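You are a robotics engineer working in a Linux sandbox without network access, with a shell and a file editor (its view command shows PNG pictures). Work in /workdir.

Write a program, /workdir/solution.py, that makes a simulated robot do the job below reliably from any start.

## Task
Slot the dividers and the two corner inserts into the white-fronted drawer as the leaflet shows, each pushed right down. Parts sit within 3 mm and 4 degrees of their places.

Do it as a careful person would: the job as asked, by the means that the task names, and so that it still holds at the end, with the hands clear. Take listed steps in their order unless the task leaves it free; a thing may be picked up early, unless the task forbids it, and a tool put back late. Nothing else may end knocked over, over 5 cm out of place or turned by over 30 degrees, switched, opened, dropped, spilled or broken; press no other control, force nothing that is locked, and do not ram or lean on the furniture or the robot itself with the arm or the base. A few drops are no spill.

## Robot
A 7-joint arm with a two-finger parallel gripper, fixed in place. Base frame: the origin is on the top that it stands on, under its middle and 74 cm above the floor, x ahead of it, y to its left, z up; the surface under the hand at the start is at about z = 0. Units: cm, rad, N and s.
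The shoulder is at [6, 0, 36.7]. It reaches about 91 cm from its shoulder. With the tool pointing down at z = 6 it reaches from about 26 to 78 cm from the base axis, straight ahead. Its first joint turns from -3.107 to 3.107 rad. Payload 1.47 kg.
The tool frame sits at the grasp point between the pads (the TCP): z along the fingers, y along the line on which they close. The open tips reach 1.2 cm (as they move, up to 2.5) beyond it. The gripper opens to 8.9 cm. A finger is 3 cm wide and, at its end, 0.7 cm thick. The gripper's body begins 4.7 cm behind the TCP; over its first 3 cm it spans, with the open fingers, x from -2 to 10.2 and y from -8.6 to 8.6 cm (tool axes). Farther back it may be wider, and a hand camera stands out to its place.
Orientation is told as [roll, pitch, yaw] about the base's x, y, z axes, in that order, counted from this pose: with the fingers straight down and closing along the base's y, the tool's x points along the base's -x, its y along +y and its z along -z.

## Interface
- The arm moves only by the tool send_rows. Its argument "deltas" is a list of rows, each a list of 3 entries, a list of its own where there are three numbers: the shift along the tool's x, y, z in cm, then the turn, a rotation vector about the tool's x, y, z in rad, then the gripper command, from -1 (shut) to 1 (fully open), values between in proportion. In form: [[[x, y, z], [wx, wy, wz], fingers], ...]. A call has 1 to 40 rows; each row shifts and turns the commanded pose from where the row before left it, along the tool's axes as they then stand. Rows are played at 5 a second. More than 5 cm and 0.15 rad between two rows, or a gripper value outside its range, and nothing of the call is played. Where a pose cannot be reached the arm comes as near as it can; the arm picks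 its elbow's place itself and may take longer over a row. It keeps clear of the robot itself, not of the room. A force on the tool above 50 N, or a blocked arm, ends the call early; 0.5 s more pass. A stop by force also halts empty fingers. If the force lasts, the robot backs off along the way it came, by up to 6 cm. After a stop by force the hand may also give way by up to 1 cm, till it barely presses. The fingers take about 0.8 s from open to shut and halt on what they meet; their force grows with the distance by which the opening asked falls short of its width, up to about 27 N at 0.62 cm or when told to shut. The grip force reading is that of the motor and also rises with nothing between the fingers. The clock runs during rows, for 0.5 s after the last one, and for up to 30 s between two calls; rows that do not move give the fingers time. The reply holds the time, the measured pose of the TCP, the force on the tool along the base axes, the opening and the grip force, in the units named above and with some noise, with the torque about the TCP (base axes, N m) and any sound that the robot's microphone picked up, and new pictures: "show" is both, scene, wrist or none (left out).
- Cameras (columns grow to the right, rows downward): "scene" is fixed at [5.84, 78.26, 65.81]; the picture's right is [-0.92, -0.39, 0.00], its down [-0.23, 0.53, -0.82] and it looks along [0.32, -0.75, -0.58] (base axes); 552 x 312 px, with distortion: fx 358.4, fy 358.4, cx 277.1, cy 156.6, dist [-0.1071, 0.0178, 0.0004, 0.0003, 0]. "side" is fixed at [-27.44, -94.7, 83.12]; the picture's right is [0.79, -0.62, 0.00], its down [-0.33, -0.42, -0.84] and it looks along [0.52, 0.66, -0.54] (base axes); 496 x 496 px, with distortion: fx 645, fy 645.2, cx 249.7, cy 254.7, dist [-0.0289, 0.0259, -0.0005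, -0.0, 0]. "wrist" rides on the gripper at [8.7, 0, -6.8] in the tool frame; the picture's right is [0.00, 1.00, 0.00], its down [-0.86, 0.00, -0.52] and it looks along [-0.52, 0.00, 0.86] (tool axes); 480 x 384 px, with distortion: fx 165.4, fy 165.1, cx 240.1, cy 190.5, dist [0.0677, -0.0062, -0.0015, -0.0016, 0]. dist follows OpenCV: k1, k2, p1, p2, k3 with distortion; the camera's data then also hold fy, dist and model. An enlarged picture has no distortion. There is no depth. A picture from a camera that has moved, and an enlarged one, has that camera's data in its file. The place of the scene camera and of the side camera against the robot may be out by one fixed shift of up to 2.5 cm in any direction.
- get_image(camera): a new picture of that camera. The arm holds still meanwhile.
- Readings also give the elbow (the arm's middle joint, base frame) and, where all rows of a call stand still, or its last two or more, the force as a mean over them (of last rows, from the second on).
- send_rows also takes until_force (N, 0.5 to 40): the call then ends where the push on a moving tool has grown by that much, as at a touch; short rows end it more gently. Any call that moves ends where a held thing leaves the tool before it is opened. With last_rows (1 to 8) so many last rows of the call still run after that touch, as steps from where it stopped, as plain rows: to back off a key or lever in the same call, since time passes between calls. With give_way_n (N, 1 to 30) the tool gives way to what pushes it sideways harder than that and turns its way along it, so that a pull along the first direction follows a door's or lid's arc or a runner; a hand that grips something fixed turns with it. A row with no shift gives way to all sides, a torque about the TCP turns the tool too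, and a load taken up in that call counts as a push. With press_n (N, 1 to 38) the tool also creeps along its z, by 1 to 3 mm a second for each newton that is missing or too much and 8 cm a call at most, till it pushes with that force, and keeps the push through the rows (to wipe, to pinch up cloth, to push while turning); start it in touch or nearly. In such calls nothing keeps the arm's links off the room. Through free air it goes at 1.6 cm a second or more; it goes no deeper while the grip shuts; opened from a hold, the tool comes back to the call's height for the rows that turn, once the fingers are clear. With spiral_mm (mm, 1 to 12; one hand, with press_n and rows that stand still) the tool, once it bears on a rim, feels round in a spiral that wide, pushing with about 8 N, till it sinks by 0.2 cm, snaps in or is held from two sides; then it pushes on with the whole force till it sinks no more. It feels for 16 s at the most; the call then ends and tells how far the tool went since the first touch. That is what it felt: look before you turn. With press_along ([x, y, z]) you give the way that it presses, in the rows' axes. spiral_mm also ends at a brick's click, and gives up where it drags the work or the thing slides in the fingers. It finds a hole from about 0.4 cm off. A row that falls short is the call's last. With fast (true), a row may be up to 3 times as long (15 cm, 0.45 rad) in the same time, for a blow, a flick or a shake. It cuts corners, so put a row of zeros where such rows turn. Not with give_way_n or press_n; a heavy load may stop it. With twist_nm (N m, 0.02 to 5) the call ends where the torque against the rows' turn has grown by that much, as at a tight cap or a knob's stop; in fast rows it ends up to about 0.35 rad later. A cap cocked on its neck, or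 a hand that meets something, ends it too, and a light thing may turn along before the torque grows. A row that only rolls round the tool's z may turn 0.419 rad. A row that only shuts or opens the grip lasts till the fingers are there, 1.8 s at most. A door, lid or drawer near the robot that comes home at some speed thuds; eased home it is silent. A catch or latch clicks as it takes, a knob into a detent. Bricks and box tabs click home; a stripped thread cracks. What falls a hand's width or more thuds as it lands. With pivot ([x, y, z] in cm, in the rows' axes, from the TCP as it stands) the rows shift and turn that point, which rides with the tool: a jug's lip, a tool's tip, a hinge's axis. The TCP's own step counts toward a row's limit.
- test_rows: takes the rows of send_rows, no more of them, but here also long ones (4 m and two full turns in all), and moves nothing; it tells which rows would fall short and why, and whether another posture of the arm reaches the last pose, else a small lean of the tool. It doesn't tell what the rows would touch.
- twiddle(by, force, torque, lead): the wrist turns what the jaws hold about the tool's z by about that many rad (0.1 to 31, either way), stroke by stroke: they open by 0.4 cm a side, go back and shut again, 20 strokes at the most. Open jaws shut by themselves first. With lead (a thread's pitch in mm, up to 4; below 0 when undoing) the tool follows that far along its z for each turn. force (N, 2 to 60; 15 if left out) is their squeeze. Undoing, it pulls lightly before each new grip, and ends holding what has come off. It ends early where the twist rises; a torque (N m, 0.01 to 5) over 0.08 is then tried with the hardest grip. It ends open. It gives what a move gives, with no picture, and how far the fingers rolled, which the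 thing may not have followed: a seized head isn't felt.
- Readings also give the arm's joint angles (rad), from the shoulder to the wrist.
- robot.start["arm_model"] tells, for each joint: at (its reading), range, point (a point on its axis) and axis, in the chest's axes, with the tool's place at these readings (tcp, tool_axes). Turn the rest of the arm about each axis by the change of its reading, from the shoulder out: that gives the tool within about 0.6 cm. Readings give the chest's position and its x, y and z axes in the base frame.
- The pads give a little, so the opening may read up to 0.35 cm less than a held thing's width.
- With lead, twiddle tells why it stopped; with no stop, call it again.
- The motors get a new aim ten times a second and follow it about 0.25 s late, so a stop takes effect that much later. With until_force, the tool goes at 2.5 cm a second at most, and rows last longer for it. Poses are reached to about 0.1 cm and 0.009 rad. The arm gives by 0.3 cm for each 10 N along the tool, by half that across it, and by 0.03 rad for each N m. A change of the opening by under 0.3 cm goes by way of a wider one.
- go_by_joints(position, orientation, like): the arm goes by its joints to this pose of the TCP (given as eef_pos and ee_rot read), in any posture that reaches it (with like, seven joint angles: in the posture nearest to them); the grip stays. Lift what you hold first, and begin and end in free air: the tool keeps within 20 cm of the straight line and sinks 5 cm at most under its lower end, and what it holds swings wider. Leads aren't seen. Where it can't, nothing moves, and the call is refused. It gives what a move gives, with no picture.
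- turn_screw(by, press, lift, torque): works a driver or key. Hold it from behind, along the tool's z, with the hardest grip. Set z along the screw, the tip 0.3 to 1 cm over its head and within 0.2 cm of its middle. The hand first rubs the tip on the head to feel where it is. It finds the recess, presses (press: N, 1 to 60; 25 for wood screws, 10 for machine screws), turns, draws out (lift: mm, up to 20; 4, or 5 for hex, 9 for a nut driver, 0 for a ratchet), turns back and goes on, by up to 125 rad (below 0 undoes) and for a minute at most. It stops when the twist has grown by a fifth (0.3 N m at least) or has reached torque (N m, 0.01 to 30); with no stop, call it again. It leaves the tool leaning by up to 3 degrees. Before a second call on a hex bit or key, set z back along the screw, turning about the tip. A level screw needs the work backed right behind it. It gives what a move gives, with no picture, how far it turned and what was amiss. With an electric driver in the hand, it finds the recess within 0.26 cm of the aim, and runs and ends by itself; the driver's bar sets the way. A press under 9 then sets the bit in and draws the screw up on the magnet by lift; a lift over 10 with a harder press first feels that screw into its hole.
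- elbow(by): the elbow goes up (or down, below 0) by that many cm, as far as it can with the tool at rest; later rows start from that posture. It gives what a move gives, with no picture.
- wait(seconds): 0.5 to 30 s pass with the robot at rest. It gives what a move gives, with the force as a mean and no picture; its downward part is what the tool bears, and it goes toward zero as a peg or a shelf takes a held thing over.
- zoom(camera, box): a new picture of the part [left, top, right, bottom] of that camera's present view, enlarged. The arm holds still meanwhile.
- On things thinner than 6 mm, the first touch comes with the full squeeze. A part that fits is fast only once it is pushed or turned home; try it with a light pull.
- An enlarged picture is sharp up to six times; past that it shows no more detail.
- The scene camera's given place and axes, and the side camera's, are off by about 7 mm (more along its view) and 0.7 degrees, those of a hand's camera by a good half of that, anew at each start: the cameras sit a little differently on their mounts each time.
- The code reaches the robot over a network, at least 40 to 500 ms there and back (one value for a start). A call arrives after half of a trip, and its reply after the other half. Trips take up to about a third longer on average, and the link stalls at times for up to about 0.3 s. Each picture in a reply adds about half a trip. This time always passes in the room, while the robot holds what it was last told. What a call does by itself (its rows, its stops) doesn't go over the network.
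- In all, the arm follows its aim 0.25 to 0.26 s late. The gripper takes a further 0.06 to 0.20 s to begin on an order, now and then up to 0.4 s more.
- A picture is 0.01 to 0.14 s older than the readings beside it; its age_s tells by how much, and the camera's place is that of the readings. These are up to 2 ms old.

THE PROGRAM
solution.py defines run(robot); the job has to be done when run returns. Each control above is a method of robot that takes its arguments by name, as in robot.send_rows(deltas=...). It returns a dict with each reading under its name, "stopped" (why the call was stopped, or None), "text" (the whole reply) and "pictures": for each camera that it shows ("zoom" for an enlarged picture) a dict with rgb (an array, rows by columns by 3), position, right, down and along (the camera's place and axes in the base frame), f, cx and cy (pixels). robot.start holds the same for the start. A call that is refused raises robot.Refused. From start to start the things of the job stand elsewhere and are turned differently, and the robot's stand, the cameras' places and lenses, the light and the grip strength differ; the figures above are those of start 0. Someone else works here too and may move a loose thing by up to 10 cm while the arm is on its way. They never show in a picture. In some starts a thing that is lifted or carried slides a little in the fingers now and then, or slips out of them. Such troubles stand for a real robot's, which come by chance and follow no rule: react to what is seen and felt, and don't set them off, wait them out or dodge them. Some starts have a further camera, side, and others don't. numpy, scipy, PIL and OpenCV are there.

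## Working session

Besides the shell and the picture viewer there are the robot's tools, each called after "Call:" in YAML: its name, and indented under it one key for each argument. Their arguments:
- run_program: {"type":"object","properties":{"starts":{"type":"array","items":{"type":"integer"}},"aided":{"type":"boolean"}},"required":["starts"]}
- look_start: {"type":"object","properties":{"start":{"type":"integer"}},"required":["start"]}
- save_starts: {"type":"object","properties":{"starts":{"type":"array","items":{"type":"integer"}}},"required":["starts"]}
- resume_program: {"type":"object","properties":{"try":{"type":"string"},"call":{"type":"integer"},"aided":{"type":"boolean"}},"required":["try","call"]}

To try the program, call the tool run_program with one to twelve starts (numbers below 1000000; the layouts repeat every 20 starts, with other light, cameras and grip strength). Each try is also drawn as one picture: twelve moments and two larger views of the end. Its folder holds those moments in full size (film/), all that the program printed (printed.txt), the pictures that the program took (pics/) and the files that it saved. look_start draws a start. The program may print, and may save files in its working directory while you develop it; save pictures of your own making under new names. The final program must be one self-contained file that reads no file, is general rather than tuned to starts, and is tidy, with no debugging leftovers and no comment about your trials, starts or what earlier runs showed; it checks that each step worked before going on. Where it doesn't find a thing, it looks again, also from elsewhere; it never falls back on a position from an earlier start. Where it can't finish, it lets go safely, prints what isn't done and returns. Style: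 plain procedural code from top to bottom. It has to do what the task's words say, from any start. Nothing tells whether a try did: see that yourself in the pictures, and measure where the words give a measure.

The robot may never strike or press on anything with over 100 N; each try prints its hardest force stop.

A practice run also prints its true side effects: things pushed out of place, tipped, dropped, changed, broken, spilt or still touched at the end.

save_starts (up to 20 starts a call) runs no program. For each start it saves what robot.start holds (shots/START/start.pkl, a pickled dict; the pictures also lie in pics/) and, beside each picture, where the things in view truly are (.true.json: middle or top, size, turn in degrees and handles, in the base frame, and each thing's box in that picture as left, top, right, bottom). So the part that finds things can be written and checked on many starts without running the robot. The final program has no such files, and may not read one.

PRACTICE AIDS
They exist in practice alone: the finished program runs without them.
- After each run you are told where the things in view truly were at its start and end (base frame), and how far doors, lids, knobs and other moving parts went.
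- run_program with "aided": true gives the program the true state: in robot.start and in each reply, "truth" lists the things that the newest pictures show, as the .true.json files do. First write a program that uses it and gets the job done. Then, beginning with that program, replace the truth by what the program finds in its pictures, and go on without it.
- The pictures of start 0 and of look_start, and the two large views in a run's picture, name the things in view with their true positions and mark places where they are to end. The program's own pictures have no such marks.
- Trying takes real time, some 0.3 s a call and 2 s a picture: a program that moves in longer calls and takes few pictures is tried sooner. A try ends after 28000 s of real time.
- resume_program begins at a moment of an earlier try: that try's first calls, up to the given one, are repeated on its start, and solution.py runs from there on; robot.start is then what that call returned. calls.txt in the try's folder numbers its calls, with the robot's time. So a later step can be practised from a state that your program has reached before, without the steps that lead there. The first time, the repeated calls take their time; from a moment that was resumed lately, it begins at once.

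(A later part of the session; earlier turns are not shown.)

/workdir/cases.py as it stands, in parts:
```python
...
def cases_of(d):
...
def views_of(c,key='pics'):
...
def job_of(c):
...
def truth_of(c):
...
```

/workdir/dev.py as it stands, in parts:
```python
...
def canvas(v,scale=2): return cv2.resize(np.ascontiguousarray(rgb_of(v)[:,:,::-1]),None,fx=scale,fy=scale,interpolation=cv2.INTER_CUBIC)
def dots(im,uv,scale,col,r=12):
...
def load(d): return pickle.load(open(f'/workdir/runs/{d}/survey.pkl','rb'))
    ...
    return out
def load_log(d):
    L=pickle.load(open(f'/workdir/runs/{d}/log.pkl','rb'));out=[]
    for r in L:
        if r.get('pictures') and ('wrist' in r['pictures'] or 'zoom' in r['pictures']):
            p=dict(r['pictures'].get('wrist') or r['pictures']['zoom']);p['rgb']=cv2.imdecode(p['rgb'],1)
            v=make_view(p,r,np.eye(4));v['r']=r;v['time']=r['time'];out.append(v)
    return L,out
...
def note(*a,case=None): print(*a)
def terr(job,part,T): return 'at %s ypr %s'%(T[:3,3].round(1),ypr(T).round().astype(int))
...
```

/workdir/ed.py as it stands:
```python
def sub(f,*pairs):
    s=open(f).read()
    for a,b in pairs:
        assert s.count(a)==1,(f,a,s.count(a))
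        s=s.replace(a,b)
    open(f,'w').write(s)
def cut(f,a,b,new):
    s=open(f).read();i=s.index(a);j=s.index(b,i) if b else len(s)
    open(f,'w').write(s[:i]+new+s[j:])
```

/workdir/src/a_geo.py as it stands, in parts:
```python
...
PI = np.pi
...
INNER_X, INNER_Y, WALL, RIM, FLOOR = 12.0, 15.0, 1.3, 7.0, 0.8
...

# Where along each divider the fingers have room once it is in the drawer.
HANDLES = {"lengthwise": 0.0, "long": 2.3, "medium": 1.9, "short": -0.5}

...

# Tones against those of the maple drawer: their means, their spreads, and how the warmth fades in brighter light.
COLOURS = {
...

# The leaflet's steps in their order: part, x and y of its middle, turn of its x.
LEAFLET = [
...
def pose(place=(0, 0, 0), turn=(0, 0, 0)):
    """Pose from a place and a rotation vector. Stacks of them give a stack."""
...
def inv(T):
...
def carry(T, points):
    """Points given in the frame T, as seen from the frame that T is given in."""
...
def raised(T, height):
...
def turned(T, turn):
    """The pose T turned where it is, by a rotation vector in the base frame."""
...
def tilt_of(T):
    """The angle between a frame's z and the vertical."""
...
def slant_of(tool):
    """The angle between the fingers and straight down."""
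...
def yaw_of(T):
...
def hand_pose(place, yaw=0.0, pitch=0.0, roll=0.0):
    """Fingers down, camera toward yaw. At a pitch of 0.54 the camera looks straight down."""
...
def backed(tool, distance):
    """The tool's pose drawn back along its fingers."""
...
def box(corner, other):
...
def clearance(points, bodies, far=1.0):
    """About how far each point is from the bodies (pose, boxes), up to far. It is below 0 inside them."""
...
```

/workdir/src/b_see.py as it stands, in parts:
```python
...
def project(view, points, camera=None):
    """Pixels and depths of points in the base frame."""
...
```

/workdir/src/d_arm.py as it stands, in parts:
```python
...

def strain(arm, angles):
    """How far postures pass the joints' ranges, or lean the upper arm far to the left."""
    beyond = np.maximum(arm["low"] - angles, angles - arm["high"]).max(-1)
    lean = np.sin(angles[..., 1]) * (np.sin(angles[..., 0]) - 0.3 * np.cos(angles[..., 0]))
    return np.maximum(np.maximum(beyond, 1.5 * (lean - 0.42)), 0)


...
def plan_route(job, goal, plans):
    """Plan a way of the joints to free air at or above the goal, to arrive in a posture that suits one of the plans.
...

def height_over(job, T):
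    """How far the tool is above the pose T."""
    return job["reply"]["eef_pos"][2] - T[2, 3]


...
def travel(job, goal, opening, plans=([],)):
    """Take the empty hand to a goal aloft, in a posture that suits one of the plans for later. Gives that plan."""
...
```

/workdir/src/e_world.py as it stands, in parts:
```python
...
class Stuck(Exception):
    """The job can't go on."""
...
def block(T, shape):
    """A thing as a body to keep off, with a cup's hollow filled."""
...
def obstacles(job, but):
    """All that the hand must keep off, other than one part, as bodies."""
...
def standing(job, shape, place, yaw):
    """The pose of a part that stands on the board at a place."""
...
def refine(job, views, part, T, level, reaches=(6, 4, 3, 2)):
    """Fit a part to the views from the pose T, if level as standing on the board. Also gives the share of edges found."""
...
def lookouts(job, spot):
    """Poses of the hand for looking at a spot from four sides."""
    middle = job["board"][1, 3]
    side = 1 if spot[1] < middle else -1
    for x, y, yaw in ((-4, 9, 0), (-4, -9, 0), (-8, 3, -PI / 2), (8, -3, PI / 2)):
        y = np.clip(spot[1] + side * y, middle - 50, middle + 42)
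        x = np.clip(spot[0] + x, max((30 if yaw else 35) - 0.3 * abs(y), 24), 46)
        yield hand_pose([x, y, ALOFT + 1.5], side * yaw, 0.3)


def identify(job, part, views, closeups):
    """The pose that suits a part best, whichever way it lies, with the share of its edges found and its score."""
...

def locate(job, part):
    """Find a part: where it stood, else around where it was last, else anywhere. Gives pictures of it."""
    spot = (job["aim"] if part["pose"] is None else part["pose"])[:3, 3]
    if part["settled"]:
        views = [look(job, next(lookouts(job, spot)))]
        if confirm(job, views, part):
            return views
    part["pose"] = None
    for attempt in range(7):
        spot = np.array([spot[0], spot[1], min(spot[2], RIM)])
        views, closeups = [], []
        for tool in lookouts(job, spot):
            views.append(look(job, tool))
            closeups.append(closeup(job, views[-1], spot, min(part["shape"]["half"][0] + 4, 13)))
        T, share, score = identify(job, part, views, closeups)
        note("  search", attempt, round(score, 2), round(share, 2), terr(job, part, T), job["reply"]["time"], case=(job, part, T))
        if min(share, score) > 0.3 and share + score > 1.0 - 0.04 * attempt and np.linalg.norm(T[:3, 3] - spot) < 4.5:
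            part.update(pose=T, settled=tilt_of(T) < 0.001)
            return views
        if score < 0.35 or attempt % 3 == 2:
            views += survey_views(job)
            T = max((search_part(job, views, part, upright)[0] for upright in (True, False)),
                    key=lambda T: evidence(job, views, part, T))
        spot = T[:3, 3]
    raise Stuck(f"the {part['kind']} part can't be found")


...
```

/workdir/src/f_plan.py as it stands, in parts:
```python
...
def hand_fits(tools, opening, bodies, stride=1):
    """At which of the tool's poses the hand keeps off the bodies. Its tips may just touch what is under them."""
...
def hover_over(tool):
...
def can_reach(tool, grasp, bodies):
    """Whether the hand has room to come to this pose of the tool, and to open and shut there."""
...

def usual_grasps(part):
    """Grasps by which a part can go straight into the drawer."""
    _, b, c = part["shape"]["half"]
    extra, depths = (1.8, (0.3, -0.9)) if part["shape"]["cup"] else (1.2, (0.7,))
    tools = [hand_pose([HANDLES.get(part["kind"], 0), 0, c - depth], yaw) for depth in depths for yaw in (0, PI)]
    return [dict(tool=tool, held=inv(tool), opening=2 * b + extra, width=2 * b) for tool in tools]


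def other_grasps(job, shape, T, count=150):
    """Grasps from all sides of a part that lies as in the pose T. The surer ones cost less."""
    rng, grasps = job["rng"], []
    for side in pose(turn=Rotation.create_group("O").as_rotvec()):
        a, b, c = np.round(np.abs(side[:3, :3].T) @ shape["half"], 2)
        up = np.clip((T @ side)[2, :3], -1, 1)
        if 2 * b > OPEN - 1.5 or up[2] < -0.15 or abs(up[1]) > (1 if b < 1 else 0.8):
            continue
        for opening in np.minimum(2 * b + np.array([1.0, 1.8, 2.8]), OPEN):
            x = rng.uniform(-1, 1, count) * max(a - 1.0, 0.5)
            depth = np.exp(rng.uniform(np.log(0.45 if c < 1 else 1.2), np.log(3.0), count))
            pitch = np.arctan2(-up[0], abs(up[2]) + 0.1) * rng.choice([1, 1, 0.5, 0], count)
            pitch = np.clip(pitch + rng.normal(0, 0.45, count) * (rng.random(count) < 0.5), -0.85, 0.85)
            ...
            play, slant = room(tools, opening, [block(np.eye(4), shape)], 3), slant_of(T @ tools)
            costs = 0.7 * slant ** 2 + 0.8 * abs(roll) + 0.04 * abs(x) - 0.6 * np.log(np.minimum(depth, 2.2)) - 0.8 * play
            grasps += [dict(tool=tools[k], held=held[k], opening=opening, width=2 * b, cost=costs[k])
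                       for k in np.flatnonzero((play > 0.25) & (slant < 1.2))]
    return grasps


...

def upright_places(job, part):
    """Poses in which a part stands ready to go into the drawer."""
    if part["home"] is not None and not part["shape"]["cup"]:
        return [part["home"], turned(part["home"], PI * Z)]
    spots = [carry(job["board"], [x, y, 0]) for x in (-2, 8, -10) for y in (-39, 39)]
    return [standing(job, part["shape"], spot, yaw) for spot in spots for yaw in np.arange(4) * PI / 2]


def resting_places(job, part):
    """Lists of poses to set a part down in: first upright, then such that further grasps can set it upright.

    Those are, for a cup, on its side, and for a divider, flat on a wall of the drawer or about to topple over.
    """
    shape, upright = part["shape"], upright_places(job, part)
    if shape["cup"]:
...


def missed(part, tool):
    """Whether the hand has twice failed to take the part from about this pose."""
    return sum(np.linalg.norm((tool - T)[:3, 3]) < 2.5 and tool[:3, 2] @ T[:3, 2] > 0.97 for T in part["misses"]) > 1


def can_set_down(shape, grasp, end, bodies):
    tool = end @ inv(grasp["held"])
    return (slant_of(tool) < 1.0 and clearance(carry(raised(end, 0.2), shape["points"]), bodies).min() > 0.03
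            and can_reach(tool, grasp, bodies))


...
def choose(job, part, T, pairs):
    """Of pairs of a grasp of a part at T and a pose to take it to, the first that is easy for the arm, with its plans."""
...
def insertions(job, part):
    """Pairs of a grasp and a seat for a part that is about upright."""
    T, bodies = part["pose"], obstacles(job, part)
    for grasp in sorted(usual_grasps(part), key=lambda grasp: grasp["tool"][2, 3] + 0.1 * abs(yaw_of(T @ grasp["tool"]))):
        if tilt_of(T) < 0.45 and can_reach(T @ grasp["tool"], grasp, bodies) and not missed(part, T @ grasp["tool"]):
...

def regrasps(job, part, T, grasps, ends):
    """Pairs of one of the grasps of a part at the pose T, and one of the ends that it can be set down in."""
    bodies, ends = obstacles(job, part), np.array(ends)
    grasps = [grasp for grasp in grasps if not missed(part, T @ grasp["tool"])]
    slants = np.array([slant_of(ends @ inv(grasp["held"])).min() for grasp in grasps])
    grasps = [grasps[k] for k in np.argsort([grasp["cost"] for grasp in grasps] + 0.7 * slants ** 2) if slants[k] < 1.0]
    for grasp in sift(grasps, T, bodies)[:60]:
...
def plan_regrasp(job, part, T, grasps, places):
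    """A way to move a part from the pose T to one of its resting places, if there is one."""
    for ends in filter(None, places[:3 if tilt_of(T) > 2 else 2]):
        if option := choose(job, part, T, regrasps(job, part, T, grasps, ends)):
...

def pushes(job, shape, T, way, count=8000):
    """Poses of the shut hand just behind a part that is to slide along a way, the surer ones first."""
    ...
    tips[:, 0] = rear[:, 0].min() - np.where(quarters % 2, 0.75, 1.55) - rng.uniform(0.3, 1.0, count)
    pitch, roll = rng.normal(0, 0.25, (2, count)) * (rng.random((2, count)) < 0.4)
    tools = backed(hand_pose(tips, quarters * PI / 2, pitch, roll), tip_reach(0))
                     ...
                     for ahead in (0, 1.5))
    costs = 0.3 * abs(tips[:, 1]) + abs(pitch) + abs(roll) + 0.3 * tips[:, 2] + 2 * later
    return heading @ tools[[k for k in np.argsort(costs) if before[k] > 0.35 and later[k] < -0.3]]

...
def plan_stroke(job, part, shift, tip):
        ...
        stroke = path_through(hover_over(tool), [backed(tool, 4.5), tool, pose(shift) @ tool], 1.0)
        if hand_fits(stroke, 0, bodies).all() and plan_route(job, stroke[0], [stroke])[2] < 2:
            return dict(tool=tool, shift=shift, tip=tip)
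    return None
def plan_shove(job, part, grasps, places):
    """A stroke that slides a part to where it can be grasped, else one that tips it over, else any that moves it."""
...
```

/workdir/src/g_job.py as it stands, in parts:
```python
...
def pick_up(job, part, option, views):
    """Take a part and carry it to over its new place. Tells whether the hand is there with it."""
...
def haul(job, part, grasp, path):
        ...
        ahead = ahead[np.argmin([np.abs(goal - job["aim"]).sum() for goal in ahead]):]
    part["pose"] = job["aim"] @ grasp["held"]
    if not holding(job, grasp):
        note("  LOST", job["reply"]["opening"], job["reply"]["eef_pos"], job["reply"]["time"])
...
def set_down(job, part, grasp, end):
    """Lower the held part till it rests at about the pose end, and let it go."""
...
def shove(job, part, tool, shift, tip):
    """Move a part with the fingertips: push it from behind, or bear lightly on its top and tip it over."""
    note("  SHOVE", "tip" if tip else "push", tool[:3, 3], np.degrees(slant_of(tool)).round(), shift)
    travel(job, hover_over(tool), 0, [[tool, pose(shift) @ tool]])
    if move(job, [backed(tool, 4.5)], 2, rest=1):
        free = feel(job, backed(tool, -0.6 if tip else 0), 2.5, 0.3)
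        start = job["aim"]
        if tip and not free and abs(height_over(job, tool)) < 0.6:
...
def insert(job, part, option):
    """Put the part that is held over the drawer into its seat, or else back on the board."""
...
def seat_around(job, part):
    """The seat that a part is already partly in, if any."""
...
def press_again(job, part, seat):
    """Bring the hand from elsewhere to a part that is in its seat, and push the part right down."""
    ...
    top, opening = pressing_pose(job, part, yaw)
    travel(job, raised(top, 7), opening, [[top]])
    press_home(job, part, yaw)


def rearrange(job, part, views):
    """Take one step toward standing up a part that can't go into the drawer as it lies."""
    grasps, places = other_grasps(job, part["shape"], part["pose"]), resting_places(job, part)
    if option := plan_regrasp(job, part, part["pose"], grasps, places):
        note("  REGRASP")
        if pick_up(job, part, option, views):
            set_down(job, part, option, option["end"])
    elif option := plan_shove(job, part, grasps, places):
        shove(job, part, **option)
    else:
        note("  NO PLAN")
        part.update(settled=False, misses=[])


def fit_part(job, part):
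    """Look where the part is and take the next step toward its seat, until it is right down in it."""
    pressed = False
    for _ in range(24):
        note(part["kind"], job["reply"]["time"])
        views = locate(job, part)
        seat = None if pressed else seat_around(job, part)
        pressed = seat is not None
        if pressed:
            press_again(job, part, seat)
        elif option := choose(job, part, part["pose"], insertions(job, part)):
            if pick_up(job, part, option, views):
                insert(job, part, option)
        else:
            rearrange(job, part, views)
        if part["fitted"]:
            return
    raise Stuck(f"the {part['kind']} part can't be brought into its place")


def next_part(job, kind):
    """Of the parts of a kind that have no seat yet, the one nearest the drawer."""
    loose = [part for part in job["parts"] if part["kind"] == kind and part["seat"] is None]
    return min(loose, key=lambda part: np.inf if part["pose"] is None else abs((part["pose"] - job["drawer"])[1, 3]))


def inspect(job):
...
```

```bash
cd /workdir && python3 - <<'P'
from ed import *
sub('dev.py',("def load_log(d):","def load_log(d,limit=9):"),("        if r.get('pictures') and ('wrist'","        if len(out)<limit and r.get('pictures') and ('wrist'"))
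P
(timeout 400 python3 t42.py 0 > o1.txt 2>&1 & timeout 400 python3 t42.py 1 > o2.txt 2>&1; wait); cat o1.txt o2.txt
```

```text
022_start33 [4.68 0.45 0.03] | walnut top [-0.02  0.    0.06] | walnut [-0.37  0.02  0.06] | orange top [ 0.4   0.18 -0.07] 1067
022_start35 [ 4.62  0.5  -0.03] | walnut top [ 0.01 -0.03  0.06] | walnut [-0.39  0.04  0.08] | orange top [ 0.4   0.19 -0.05] 915
022_start37 [ 4.64  0.44 -0.05] | walnut top [ 0.03 -0.05  0.06] | walnut [-0.43  0.01  0.08] | orange top [ 0.41  0.17 -0.04] 1026
022_start39 [ 4.62  0.46 -0.02] | walnut top [ 0.   -0.05  0.07] | walnut [-0.41  0.02  0.08] | orange top [ 0.38  0.16 -0.05] 1016
022_start41 [ 4.64  0.44 -0.01] | walnut top [ 0.08 -0.06  0.06] | walnut [-0.39  0.04  0.07] | orange top [ 0.42  0.16 -0.04] 1080
022_start43 [ 4.61  0.35 -0.02] | walnut top [-0.02 -0.02  0.06] | walnut [-0.44  0.03  0.06] | orange top [ 0.37  0.2  -0.05] 1055
017_start21 [4.76 0.39 0.01] | walnut top [-0.03 -0.03  0.05] | walnut [-0.44  0.03  0.06] | orange top [ 0.39  0.18 -0.06] 938
017_start24 [ 4.53  0.27 -0.01] | walnut top [-0.1   0.01  0.05] | walnut [-0.43  0.05  0.05] | orange top [ 0.47  0.19 -0.06] 1099
022_start34 [4.5  0.42 0.01] | walnut top [-0.09  0.01  0.05] | walnut [-0.4   0.03  0.05] | orange top [ 0.48  0.21 -0.05] 1036
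022_start36 [4.64 0.39 0.02] | walnut top [-0.09 -0.03  0.06] | walnut [-0.42  0.02  0.06] | orange top [ 0.44  0.17 -0.08] 1180
022_start38 [ 4.66  0.36 -0.  ] | walnut top [ 0.   -0.02  0.06] | walnut [-0.4   0.03  0.06] | orange top [ 0.39  0.18 -0.07] 1147
022_start40 [ 4.56  0.44 -0.02] | walnut top [-0.06 -0.04  0.06] | walnut [-0.37 -0.01  0.07] | orange top [ 0.46  0.22 -0.09] 933
022_start42 [ 4.51  0.47 -0.02] | walnut top [-0.01 -0.04  0.06] | walnut [-0.49  0.02  0.07] | orange top [ 0.41  0.17 -0.05] 1023
022_start44 [ 4.42  0.43 -0.04] | walnut top [-0.04 -0.    0.07] | walnut [-0.33  0.03  0.08] | orange top [ 0.42  0.21 -0.05] 926
017_start32 [4.69 0.55 0.  ] | walnut top [ 0.05 -0.05  0.06] | walnut [-0.43  0.04  0.07] | orange top [ 0.41  0.15 -0.08] 1078
017_start27 [ 4.43  0.49 -0.03] | walnut top [0.02 0.02 0.06] | walnut [-0.23  0.05  0.07] | orange top [ 0.48  0.19 -0.08] 981
```

```bash
cd /workdir && cat > t44.py <<'P'
import pickle,numpy as np
np.set_printoptions(precision=3,suppress=True)
R={**pickle.load(open('tones022_0.pkl','rb')),**pickle.load(open('tones022_1.pkl','rb'))}
def fit(x):
    m=np.median(x,0);s=1.48*np.median(abs(x-m),0);f=0
    for _ in range(15):
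        d=x-m;d[:,1]+=f*d[:,0];w=9/(6+((d/s)**2).sum(1))
        m=(w[:,None]*x).sum(0)/w.sum();d=x-m;f=-(w*d[:,0]*d[:,1]).sum()/(w*d[:,0]**2).sum();d[:,1]+=f*d[:,0]
        s=np.sqrt((w[:,None]*d**2).sum(0)/len(x))
    return m,s,round(f,2)
for k in R['022_start33']:
    x=np.vstack([r[k][:900] for r in R.values()]).astype(float)
    print(k,*fit(x),np.percentile(x[:,0],[2,10,50,90,98]))
    if k in('maple','board','walnut','orange','white'):
        t=np.median(x[:,0]) if k!='board' else -0.2
        print('   dark',*fit(x[x[:,0]<t]));print('   lit ',*fit(x[x[:,0]>=t]))
P
python3 t44.py
```

```text
walnut [-0.389  0.038  0.068] [0.162 0.055 0.018] -0.05 [-0.67  -0.573 -0.404 -0.061  0.135]
   dark [-0.507  0.021  0.075] [0.068 0.041 0.017] -0.35
   lit  [-0.237  0.051  0.061] [0.146 0.055 0.016] 0.2
walnut top [-0.016 -0.022  0.059] [0.118 0.042 0.013] 0.1 [-0.275 -0.182 -0.019  0.158  0.265]
orange [ 0.06   0.313 -0.035] [0.172 0.062 0.028] 0.17 [-0.275 -0.161  0.044  0.383  0.514]
   dark [-0.077  0.327 -0.017] [0.079 0.051 0.024] -0.06
   lit  [ 0.221  0.293 -0.054] [0.135 0.061 0.02 ] 0.42
orange top [ 0.415  0.19  -0.059] [0.091 0.043 0.019] 0.26 [0.157 0.273 0.419 0.534 0.607]
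teal [-0.29  -0.815 -0.359] [0.239 0.137 0.11 ] 0.12 [-0.856 -0.659 -0.269  0.063  0.273]
white [ 0.341 -0.314 -0.001] [0.289 0.05  0.015] 0.07 [-0.269 -0.07   0.378  0.75   0.913]
   dark [ 0.091 -0.302 -0.005] [0.172 0.043 0.012] 0.0
   lit  [ 0.604 -0.33   0.004] [0.144 0.047 0.017] 0.25
maple [ 0.537 -0.033 -0.093] [0.185 0.044 0.021] 0.26 [-0.066  0.188  0.56   0.734  0.833]
   dark [ 0.354  0.015 -0.077] [0.155 0.047 0.02 ] 0.13
   lit  [ 0.668 -0.071 -0.104] [0.065 0.034 0.015] 0.44
board [ 0.149 -0.01  -0.002] [0.18  0.027 0.011] 0.01 [-0.293 -0.129  0.136  0.391  0.505]
   dark [-0.277 -0.008  0.011] [0.064 0.049 0.013] 0.01
   lit  [ 0.163 -0.01  -0.003] [0.167 0.026 0.011] 0.01
```

```bash
cd /workdir && python3 - <<'P'
from ed import *
cut('src/a_geo.py','# Tones against those of the maple','# The leaflet','''# Tones against those of the board, in shade and in light: means, spreads, and how the warmth fades with brightness.
COLOURS = [
    ("orange", (0.00, 0.32, -0.028), (0.24, 0.075, 0.033), 0.1),
    ("orange", (0.41, 0.20, -0.059), (0.14, 0.055, 0.024), 0.3),
    ("walnut", (-0.47, 0.03, 0.070), (0.20, 0.065, 0.022), 0.0),
    ("walnut", (-0.03, -0.01, 0.059), (0.16, 0.050, 0.016), 0.1),
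    ("white", (0.38, -0.31, 0.000), (0.35, 0.065, 0.020), 0.1),
    ("teal", (-0.33, -0.79, -0.355), (0.33, 0.160, 0.120), 0.15),
    ("board", (-0.30, 0.00, 0.008), (0.20, 0.055, 0.016), 0.0),
    ("board", (0.10, 0.00, 0.000), (0.22, 0.035, 0.014), 0.0),
    ("maple", (0.10, 0.165, -0.105), (0.22, 0.050, 0.028), 0.0),
    ("maple", (0.48, -0.02, -0.088), (0.24, 0.055, 0.025), 0.24),
    ("other", (-0.20, -0.07, -0.040), (1.00, 0.300, 0.150), 0.0),
]

''')
P
mkdir -p cs; cat > mkcases.py <<'P'
# mkcases.py RUN_startN ... : one file per distinct case near the true place
from cases import *
for d in sys.argv[1:]:
    seen=[]
    for i,c in enumerate(cases_of(d)):
        tr=truth_of(c)
        if not tr: continue
        sp=np.mean([r['eef_pos'] for r in c['pics']],0);t=min(tr,key=lambda t:np.linalg.norm(sp[:2]-t['centre'][:2]))
        key=(t['centre'],t['yaw'],t['tilt'])
        if np.linalg.norm(sp[:2]-t['centre'][:2])>16 or seen.count(key)>=1 or not c['pics'][1]['pictures'].get('zoom'): continue
        seen.append(key);c['true']=t;c['light']=job_of(c)[0]['light'];del c['survey']
        pickle.dump(c,open(f'cs/{d}_{i:02d}.pkl','wb'))
P
timeout 500 python3 mkcases.py 017_start{21,24,27,32} 018_start24 019_start24 022_start{34,37,38,39,40,41,42}; ls cs | wc -l
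cat > t45.py <<'P'
# identify on saved cases: t45.py k/n [pattern]
from cases import *
k,n=map(int,sys.argv[1].split('/'))
for f in sorted(glob.glob('cs/*%s*.pkl'%(sys.argv[2] if len(sys.argv)>2 else '')))[k::n]:
    c=pickle.load(open(f,'rb'));job,part=job_of(c);V=views_of(c);t0=time.time();t=c['true']
    T,share,score=identify(job,part,V[::2],V[1::2])
    d=np.linalg.norm(T[:3,3]-t['centre']);a=abs(np.degrees(tilt_of(T))-t['tilt'])
    print('ok ' if d<0.45 and a<8 else 'BAD',f[3:-4],part['kind'],'share %.2f score %.2f d %.1f a %d'%(share,score,d,a),'t %.0f'%(time.time()-t0),flush=True)
P
export OMP_NUM_THREADS=1 OPENBLAS_NUM_THREADS=1; (timeout 1500 python3 t45.py 0/2 > o1.txt 2>&1 &) ; (timeout 1500 python3 t45.py 1/2 > o2.txt 2>&1 &) ; sleep 5
```

```text
74
```

```bash
cd /workdir && python3 - <<'P'
from ed import *
sub('src/a_geo.py',
('''# Where along each divider the fingers have room once it is in the drawer.
HANDLES = {"lengthwise": 0.0, "long": 2.3, "medium": 1.9, "short": -0.5}''',
'''# Where along each part the fingers have room once it is in the drawer, the best place first.
HANDLES = {"lengthwise": (0.0, -4.0, 4.0), "long": (2.3, -2.3, 5.1), "medium": (1.9, -2.8, 4.7),
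           "short": (-0.5, -2.0, 1.0), "teal": (0.0,), "white": (0.0,)}'''))
sub('src/d_arm.py',
('''def strain(arm, angles):''','''def cramp(arm, tools):
    """By how much the wrist is too near the shoulder with the tool at these poses."""
    offset = backed(tools, 22)[..., :2, 3] - arm["point"][1, :2]
    return np.maximum(25 - np.linalg.norm(offset, axis=-1), 0)


def strain(arm, angles):'''),
('''def height_over(job, T):''','''def unfold(job):
    """Where the arm is folded tight, lift the elbow, so that the forearm stays off the shoulder."""
    if job["reply"]["joint angles"][3] > 2.9:
        job["reply"] = job["robot"].elbow(by=10)


def height_over(job, T):'''))
cut('src/f_plan.py','def usual_grasps','def other_grasps','''def usual_grasps(part):
    """Grasps by which a part can go straight into the drawer, the best first."""
    _, b, c = part["shape"]["half"]
    extra, depths = (1.8, (0.3, -0.9)) if part["shape"]["cup"] else (1.2, (0.7,))
    spots = [(x, 0, c - depth) for x in HANDLES[part["kind"]] for depth in depths]
    tools = [(rank, hand_pose(spot, yaw)) for rank, spot in enumerate(spots) for yaw in (0, PI)]
    return [dict(tool=tool, held=inv(tool), opening=2 * b + extra, width=2 * b, cost=rank) for rank, tool in tools]


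''')
cut('src/f_plan.py','def upright_places','def resting_places','''def upright_places(job, part):
    """Other poses in which a part would stand ready to go into the drawer: a divider in a rack, a cup on the board."""
    shape, bodies = part["shape"], obstacles(job, part)
    homes = [other["home"] for other in job["parts"] if other["home"] is not None
             and not (shape["cup"] or other["shape"]["cup"]) and other["shape"]["half"][0] > shape["half"][0] - 3.1]
    spots = [carry(job["board"], [x, y, 0]) for x in (-2, 8, -10) for y in (-39, 39)]
    places = ([turned(home, turn * Z) for home in homes for turn in (0, PI)]
              or [standing(job, shape, spot, yaw) for spot in spots for yaw in np.arange(4) * PI / 2])
    now = np.zeros((4, 4)) if part["pose"] is None else part["pose"]
    return [T for T in places if np.linalg.norm((T - now)[:3, 2:] * [3, 1]) > 1 and fits_at(shape, T, bodies)
            and any(can_reach(T @ grasp["tool"], grasp, bodies) for grasp in usual_grasps(part))]


''')
sub('src/f_plan.py',
('''def usual_grasps(part):''','''def fits_at(shape, T, bodies):
    return clearance(carry(raised(T, 0.2), shape["points"]), bodies).min() > 0.03


def usual_grasps(part):'''),
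('''    return (slant_of(tool) < 1.0 and clearance(carry(raised(end, 0.2), shape["points"]), bodies).min() > 0.03
            and can_reach(tool, grasp, bodies))
''','''    return slant_of(tool) < 1.0 and fits_at(shape, end, bodies) and can_reach(tool, grasp, bodies)
'''),
('''            costs = 0.7 * slant ** 2 + 0.8 * abs(roll) + 0.04 * abs(x) - 0.6 * np.log(np.minimum(depth, 2.2)) - 0.8 * play
''','''            costs = (0.7 * slant ** 2 + 0.8 * abs(roll) + 0.04 * abs(x) + 0.08 * cramp(job["arm"], T @ tools)
                     - 0.6 * np.log(np.minimum(depth, 2.2)) - 0.8 * play)
'''),
('''    """Whether the hand has twice failed to take the part from about this pose."""
    return sum(np.linalg.norm((tool - T)[:3, 3]) < 2.5 and tool[:3, 2] @ T[:3, 2] > 0.97 for T in part["misses"]) > 1
''','''    """Whether the hand has twice failed to move the part from about this pose."""
    near = 0.7 * len(part["misses"])
    return sum(np.linalg.norm((tool - T)[:3, 3]) < near and tool[:3, 2] @ T[:3, 2] > 0.97 for T in part["misses"]) > 1
'''),
('key=lambda grasp: grasp["tool"][2, 3] + 0.1 * abs(yaw_of(T @ grasp["tool"])))','key=lambda grasp: grasp["cost"] + 0.1 * abs(yaw_of(T @ grasp["tool"])))'),
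('''    bodies, ends = obstacles(job, part), np.array(ends)
''','''    bodies, ends = obstacles(job, part), np.reshape(ends, (-1, 4, 4))
'''),
('''    slants = np.array([slant_of(ends @ inv(grasp["held"])).min() for grasp in grasps])
''','''    slants = np.array([slant_of(ends @ inv(grasp["held"])).min(initial=PI) for grasp in grasps])
'''),
('for ends in filter(None, places[:3 if tilt_of(T) > 2 else 2]):','for ends in places[:3 if tilt_of(T) > 2 else 2]:'),
('rng.normal(0, 0.25, (2, count))','rng.normal(0, 0.3, (2, count))'),
('''    costs = 0.3 * abs(tips[:, 1]) + abs(pitch) + abs(roll) + 0.3 * tips[:, 2] + 2 * later
''','''    costs = 0.3 * (abs(tips[:, 1]) + tips[:, 2] + cramp(job["arm"], heading @ tools)) + abs(pitch) + abs(roll) + 2 * later
'''),
('''        if hand_fits(stroke, 0, bodies).all() and plan_route(job, stroke[0], [stroke])[2] < 2:
''','''        if not missed(part, tool) and hand_fits(stroke, 0, bodies).all() and plan_route(job, stroke[0], [stroke])[2] < 1:
'''),
('''def pushes(job, shape''','''def handier_twin(job, part):
    """A part of the same kind that can go into the drawer first, with this one lying neither in its way nor on it."""
    points = carry(part["pose"], part["shape"]["points"])
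    inside = job["drawer"], np.array([box([-INNER_X - 0.8, -INNER_Y - 0.8, 0], [INNER_X + 0.8, INNER_Y + 0.8, 40])])
    for twin in job["parts"]:
        if twin["kind"] == part["kind"] and twin["seat"] is None and twin["settled"]:
            a, b, c = twin["shape"]["half"]
            above = twin["pose"], np.array([box([-a, -b, c - 0.3], [a, b, 40])])
            if clearance(points, [inside, above]).min() > 0 and any(insertions(job, twin)):
                return twin
    return None


def pushes(job, shape'''))
sub('src/g_job.py',
('HANDLES.get(part["kind"], 0)','HANDLES[part["kind"]][0]'),
('''    part["pose"] = job["aim"] @ grasp["held"]
    if not holding''','''    unfold(job)
    part["pose"] = job["aim"] @ grasp["held"]
    if not holding'''),
('''    travel(job, hover_over(tool), 0, [[tool, pose(shift) @ tool]])
''','''    travel(job, hover_over(tool), 0, [[tool, pose(shift) @ tool]])
    unfold(job)
    part["misses"].append(tool)
'''),
('''    travel(job, raised(top, 7), opening, [[top]])
''','''    travel(job, raised(top, 7), opening, [[top]])
    unfold(job)
'''))
cut('src/g_job.py','def rearrange','def next_part','''def rearrange(job, part, views):
    """Take one step toward standing up a part that can't go into the drawer as it lies.

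    Gives the part to go on with: a twin takes over its seat where that makes room around it.
    """
    grasps, places = other_grasps(job, part["shape"], part["pose"]), resting_places(job, part)
    if option := plan_regrasp(job, part, part["pose"], grasps, places):
        note("  REGRASP")
        if pick_up(job, part, option, views):
            set_down(job, part, option, option["end"])
    elif twin := handier_twin(job, part):
        note("  TWIN")
        twin["seat"], part["seat"] = part["seat"], None
        return twin
    elif option := plan_shove(job, part, grasps, places):
        shove(job, part, **option)
    else:
        note("  NO PLAN")
        part.update(settled=False, misses=[])
    return part


def fit_part(job, part):
    """Look where the part is and take the next step toward its seat, until it is right down in it."""
    pressed = False
    for _ in range(24):
        note(part["kind"], job["reply"]["time"])
        views = locate(job, part)
        seat = None if pressed else seat_around(job, part)
        pressed = seat is not None
        if pressed:
            press_again(job, part, seat)
        elif option := choose(job, part, part["pose"], insertions(job, part)):
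            if pick_up(job, part, option, views):
                insert(job, part, option)
        else:
            part = rearrange(job, part, views)
        if part["fitted"]:
            return
    raise Stuck(f"the {part['kind']} part can't be brought into its place")


''')
sub('src/e_world.py',
('((-4, 9, 0), (-4, -9, 0), (-8, 3, -PI / 2), (8, -3, PI / 2))','((-4, 9, 0), (1, -10, 0), (-9, 3, -PI / 2), (10, -3, PI / 2))'),
('''        for tool in lookouts(job, spot):
''','''        for tool in lookouts(job, spot + job["rng"].uniform(-3, 3, 3) * (attempt > 0)):
'''),
('''        if min(share, score) > 0.3 and share + score > 1.0 - 0.04 * attempt and np.linalg.norm(T[:3, 3] - spot) < 4.5:
            part.update(pose=T, settled=tilt_of(T) < 0.001)
            return views
''','''        if min(share, score) > 0.3 and share + score > 1.0 - 0.06 * attempt and np.linalg.norm(T[:3, 3] - spot) < 4.5:
            part.update(pose=T, settled=tilt_of(T) < 0.001)
            check_neighbours(job, part, views + closeups)
            return views
'''),
('''def locate(job, part):''','''def check_neighbours(job, part, views):
    """Bring the loose parts around a stray one up to date, as it may have knocked them."""
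    points = carry(part["pose"], part["shape"]["points"])
    for other in job["parts"]:
        if other is not part and other["settled"] and clearance(points, [block(other["pose"], other["shape"])], 6.0).min() < 5:
            T, share = refine(job, views, other, other["pose"], False)
            note("  neighbour", round(share, 2), terr(job, other, T))
            if share > 0.45 and np.linalg.norm((T - other["pose"])[:3, 3]) > 0.3:
                other.update(pose=T, settled=tilt_of(T) < 0.05)


def locate(job, part):'''))
P
sleep 420; cat o1.txt o2.txt | sort -k2 | cut -c1-90
```

```text
ok  017_start21_00 lengthwise share 0.61 score 0.97 d 0.1 a 0 t 30
ok  017_start21_02 medium share 0.83 score 0.63 d 0.1 a 0 t 27
ok  017_start21_07 medium share 0.49 score 0.51 d 0.2 a 0 t 23
ok  017_start24_00 lengthwise share 0.71 score 0.94 d 0.0 a 0 t 31
ok  017_start24_02 medium share 0.74 score 0.58 d 0.2 a 0 t 26
ok  017_start24_07 short share 0.66 score 0.79 d 0.1 a 0 t 20
ok  017_start24_11 short share 0.59 score 0.85 d 0.2 a 0 t 24
ok  017_start24_16 white share 0.45 score 0.83 d 0.3 a 4 t 47
ok  017_start24_18 white share 0.48 score 1.18 d 0.1 a 0 t 45
ok  017_start24_19 white share 0.60 score 1.16 d 0.1 a 0 t 45
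ok  017_start24_22 white share 0.61 score 1.12 d 0.1 a 0 t 37
ok  017_start24_23 white share 0.59 score 1.16 d 0.2 a 0 t 39
ok  017_start24_24 white share 0.55 score 1.07 d 0.1 a 0 t 41
ok  017_start24_27 white share 0.57 score 1.21 d 0.1 a 0 t 42
ok  017_start24_28 white share 0.60 score 1.16 d 0.1 a 0 t 42
ok  017_start24_30 white share 0.59 score 1.17 d 0.2 a 0 t 38
ok  017_start27_05 lengthwise share 0.78 score 0.92 d 0.1 a 0 t 26
ok  017_start27_06 lengthwise share 0.80 score 0.87 d 0.0 a 0 t 27
ok  017_start27_07 lengthwise share 0.75 score 0.96 d 0.1 a 0 t 27
ok  017_start27_12 long share 0.70 score 0.80 d 0.1 a 0 t 28
ok  017_start27_13 long share 0.83 score 0.71 d 0.1 a 0 t 30
ok  017_start27_18 medium share 0.75 score 0.95 d 0.1 a 0 t 24
ok  017_start27_28 short share 0.58 score 0.81 d 0.1 a 0 t 19
ok  017_start27_29 short share 0.59 score 1.12 d 0.1 a 0 t 18
ok  017_start27_31 teal share 0.68 score 1.33 d 0.1 a 0 t 36
BAD 017_start21_08 white share 0.39 score 0.93 d 0.5 a 0 t 44
BAD 017_start24_08 short share 0.42 score 0.70 d 0.4 a 14 t 23
BAD 017_start24_20 white share 0.00 score 0.29 d 28.6 a 48 t 28
BAD 017_start27_00 lengthwise share 0.00 score 0.18 d 25.9 a 89 t 24
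BAD 017_start27_11 lengthwise share 0.73 score 0.93 d 2.7 a 126 t 25
BAD 017_start27_23 medium share 0.49 score 0.43 d 8.0 a 36 t 25
```

```bash
cd /workdir && sleep 540; cat o1.txt o2.txt | sort -k2 | grep -v "017_start2[147]" | cut -c1-90; pgrep -f t45
```

```text
ok  017_start32_00 lengthwise share 0.74 score 0.92 d 0.1 a 0 t 37
ok  017_start32_01 lengthwise share 0.81 score 0.92 d 0.1 a 0 t 26
ok  017_start32_02 lengthwise share 0.67 score 0.78 d 0.1 a 0 t 29
ok  017_start32_03 lengthwise share 0.81 score 0.89 d 0.0 a 0 t 25
ok  017_start32_04 lengthwise share 0.82 score 0.79 d 0.1 a 0 t 28
ok  017_start32_06 lengthwise share 0.79 score 0.94 d 0.1 a 0 t 26
ok  017_start32_08 lengthwise share 0.80 score 0.76 d 0.1 a 0 t 27
ok  017_start32_33 short share 0.61 score 1.04 d 0.1 a 0 t 22
ok  017_start32_35 short share 0.65 score 0.96 d 0.1 a 0 t 20
ok  017_start32_37 short share 0.60 score 1.03 d 0.2 a 1 t 22
ok  017_start32_38 short share 0.58 score 0.72 d 0.1 a 0 t 23
ok  017_start32_39 teal share 0.55 score 1.21 d 0.1 a 1 t 44
ok  017_start32_40 teal share 0.62 score 0.92 d 0.1 a 0 t 44
ok  017_start32_42 white share 0.62 score 1.27 d 0.1 a 1 t 42
ok  018_start24_00 lengthwise share 0.69 score 0.91 d 0.0 a 0 t 33
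ok  018_start24_01 lengthwise share 0.79 score 0.90 d 0.1 a 0 t 30
ok  018_start24_06 lengthwise share 0.72 score 0.72 d 0.1 a 0 t 28
ok  018_start24_25 lengthwise share 0.52 score 0.72 d 0.2 a 3 t 32
ok  018_start24_29 lengthwise share 0.73 score 0.82 d 0.1 a 0 t 32
ok  018_start24_49 lengthwise share 0.84 score 0.99 d 0.1 a 0 t 30
ok  019_start24_00 lengthwise share 0.75 score 0.92 d 0.0 a 0 t 28
ok  019_start24_01 lengthwise share 0.86 score 1.21 d 0.1 a 0 t 30
ok  019_start24_02 lengthwise share 0.84 score 1.05 d 0.1 a 1 t 31
ok  019_start24_03 lengthwise share 0.71 score 1.09 d 0.2 a 0 t 27
ok  022_start34_00 medium share 0.69 score 0.48 d 0.1 a 0 t 27
ok  022_start37_00 white share 0.62 score 1.32 d 0.2 a 1 t 39
ok  022_start38_00 medium share 0.67 score 0.91 d 0.1 a 1 t 26
ok  022_start38_02 medium share 0.60 score 0.65 d 0.1 a 0 t 24
ok  022_start39_00 lengthwise share 0.86 score 1.03 d 0.1 a 0 t 31
ok  022_start39_02 lengthwise share 0.75 score 0.96 d 0.1 a 1 t 30
ok  022_start39_03 lengthwise share 0.78 score 1.08 d 0.1 a 0 t 31
ok  022_start39_04 lengthwise share 0.78 score 1.11 d 0.2 a 0 t 38
ok  022_start39_05 lengthwise share 0.69 score 1.01 d 0.1 a 0 t 27
BAD 017_start32_13 long share 0.53 score 0.51 d 0.8 a 3 t 34
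BAD 017_start32_17 long share 0.71 score 0.43 d 0.7 a 0 t 32
BAD 017_start32_22 long share 0.49 score 0.47 d 0.6 a 6 t 31
7293
7295
7297
7298
```

```bash
cd /workdir && sleep 100; cat o1.txt o2.txt | sort -k2 | grep "022_start4" | cut -c1-90; cat > t46.py <<'P'
from cases import *
rows=[]
for f in sys.argv[1:]:
    c=pickle.load(open(f'cs/{f}.pkl','rb'));job,part=job_of(c);V=views_of(c);t=c['true']
    T,share,score=identify(job,part,V[::2],V[1::2]);print(f,terr(job,part,T),t['centre'],t['yaw'],t['tilt'],round(share,2),round(score,2),flush=True)
    ims=[]
    for v in V[1::2]:
        im=canvas(v,1);P=carry(T,part['shape']['points']);dots(im,project(v,P)[0],1,(0,255,0),9);dots(im,project(v,np.array([t['centre']]))[0],1,(0,0,255),50);ims.append(cv2.resize(im,(450,360)))
    rows.append(np.hstack(ims))
cv2.imwrite('v/%s.png'%os.environ.get('O','a'),np.vstack(rows))
P
export OMP_NUM_THREADS=1 OPENBLAS_NUM_THREADS=1; (O=a timeout 300 python3 t46.py 017_start27_11 017_start27_23 017_start24_08 & O=b timeout 300 python3 t46.py 017_start32_13 017_start32_17 017_start32_22; wait)
```

```text
ok  022_start40_00 short share 0.48 score 0.71 d 0.1 a 0 t 21
ok  022_start40_05 short share 0.54 score 0.74 d 0.0 a 0 t 24
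ok  022_start40_08 short share 0.53 score 0.77 d 0.1 a 0 t 20
ok  022_start41_00 lengthwise share 0.70 score 1.00 d 0.1 a 0 t 24
ok  022_start42_00 white share 0.51 score 1.28 d 0.1 a 0 t 42
017_start27_11 at [33.7 -9.2  8.5] ypr [176 -11  22] [34.3, -6.8, 9.7] 0.0 151 0.73 0.93
017_start32_13 at [39.8 -2.3  8.9] ypr [ 90 -11  10] [40.3, -2.8, 8.7] 90.0 11 0.53 0.51
017_start27_23 at [ 29.6 -27.2   4.4] ypr [ 2  0 -3] [25.6, -21.7, 8.6] 35.0 40 0.49 0.43
017_start32_17 at [40.  -2.1  8.9] ypr [ 91 -11  -2] [40.0, -2.8, 8.7] 91.0 11 0.71 0.43
017_start24_08 at [ 39.9 -35.6   2.4] ypr [ 90   1 -93] [39.9, -35.5, 2.0] 90.0 108 0.42 0.7
017_start32_22 at [40.1 -0.7  8.9] ypr [88 -9 12] [40.7, -0.8, 8.7] 88.0 9 0.49 0.47
```

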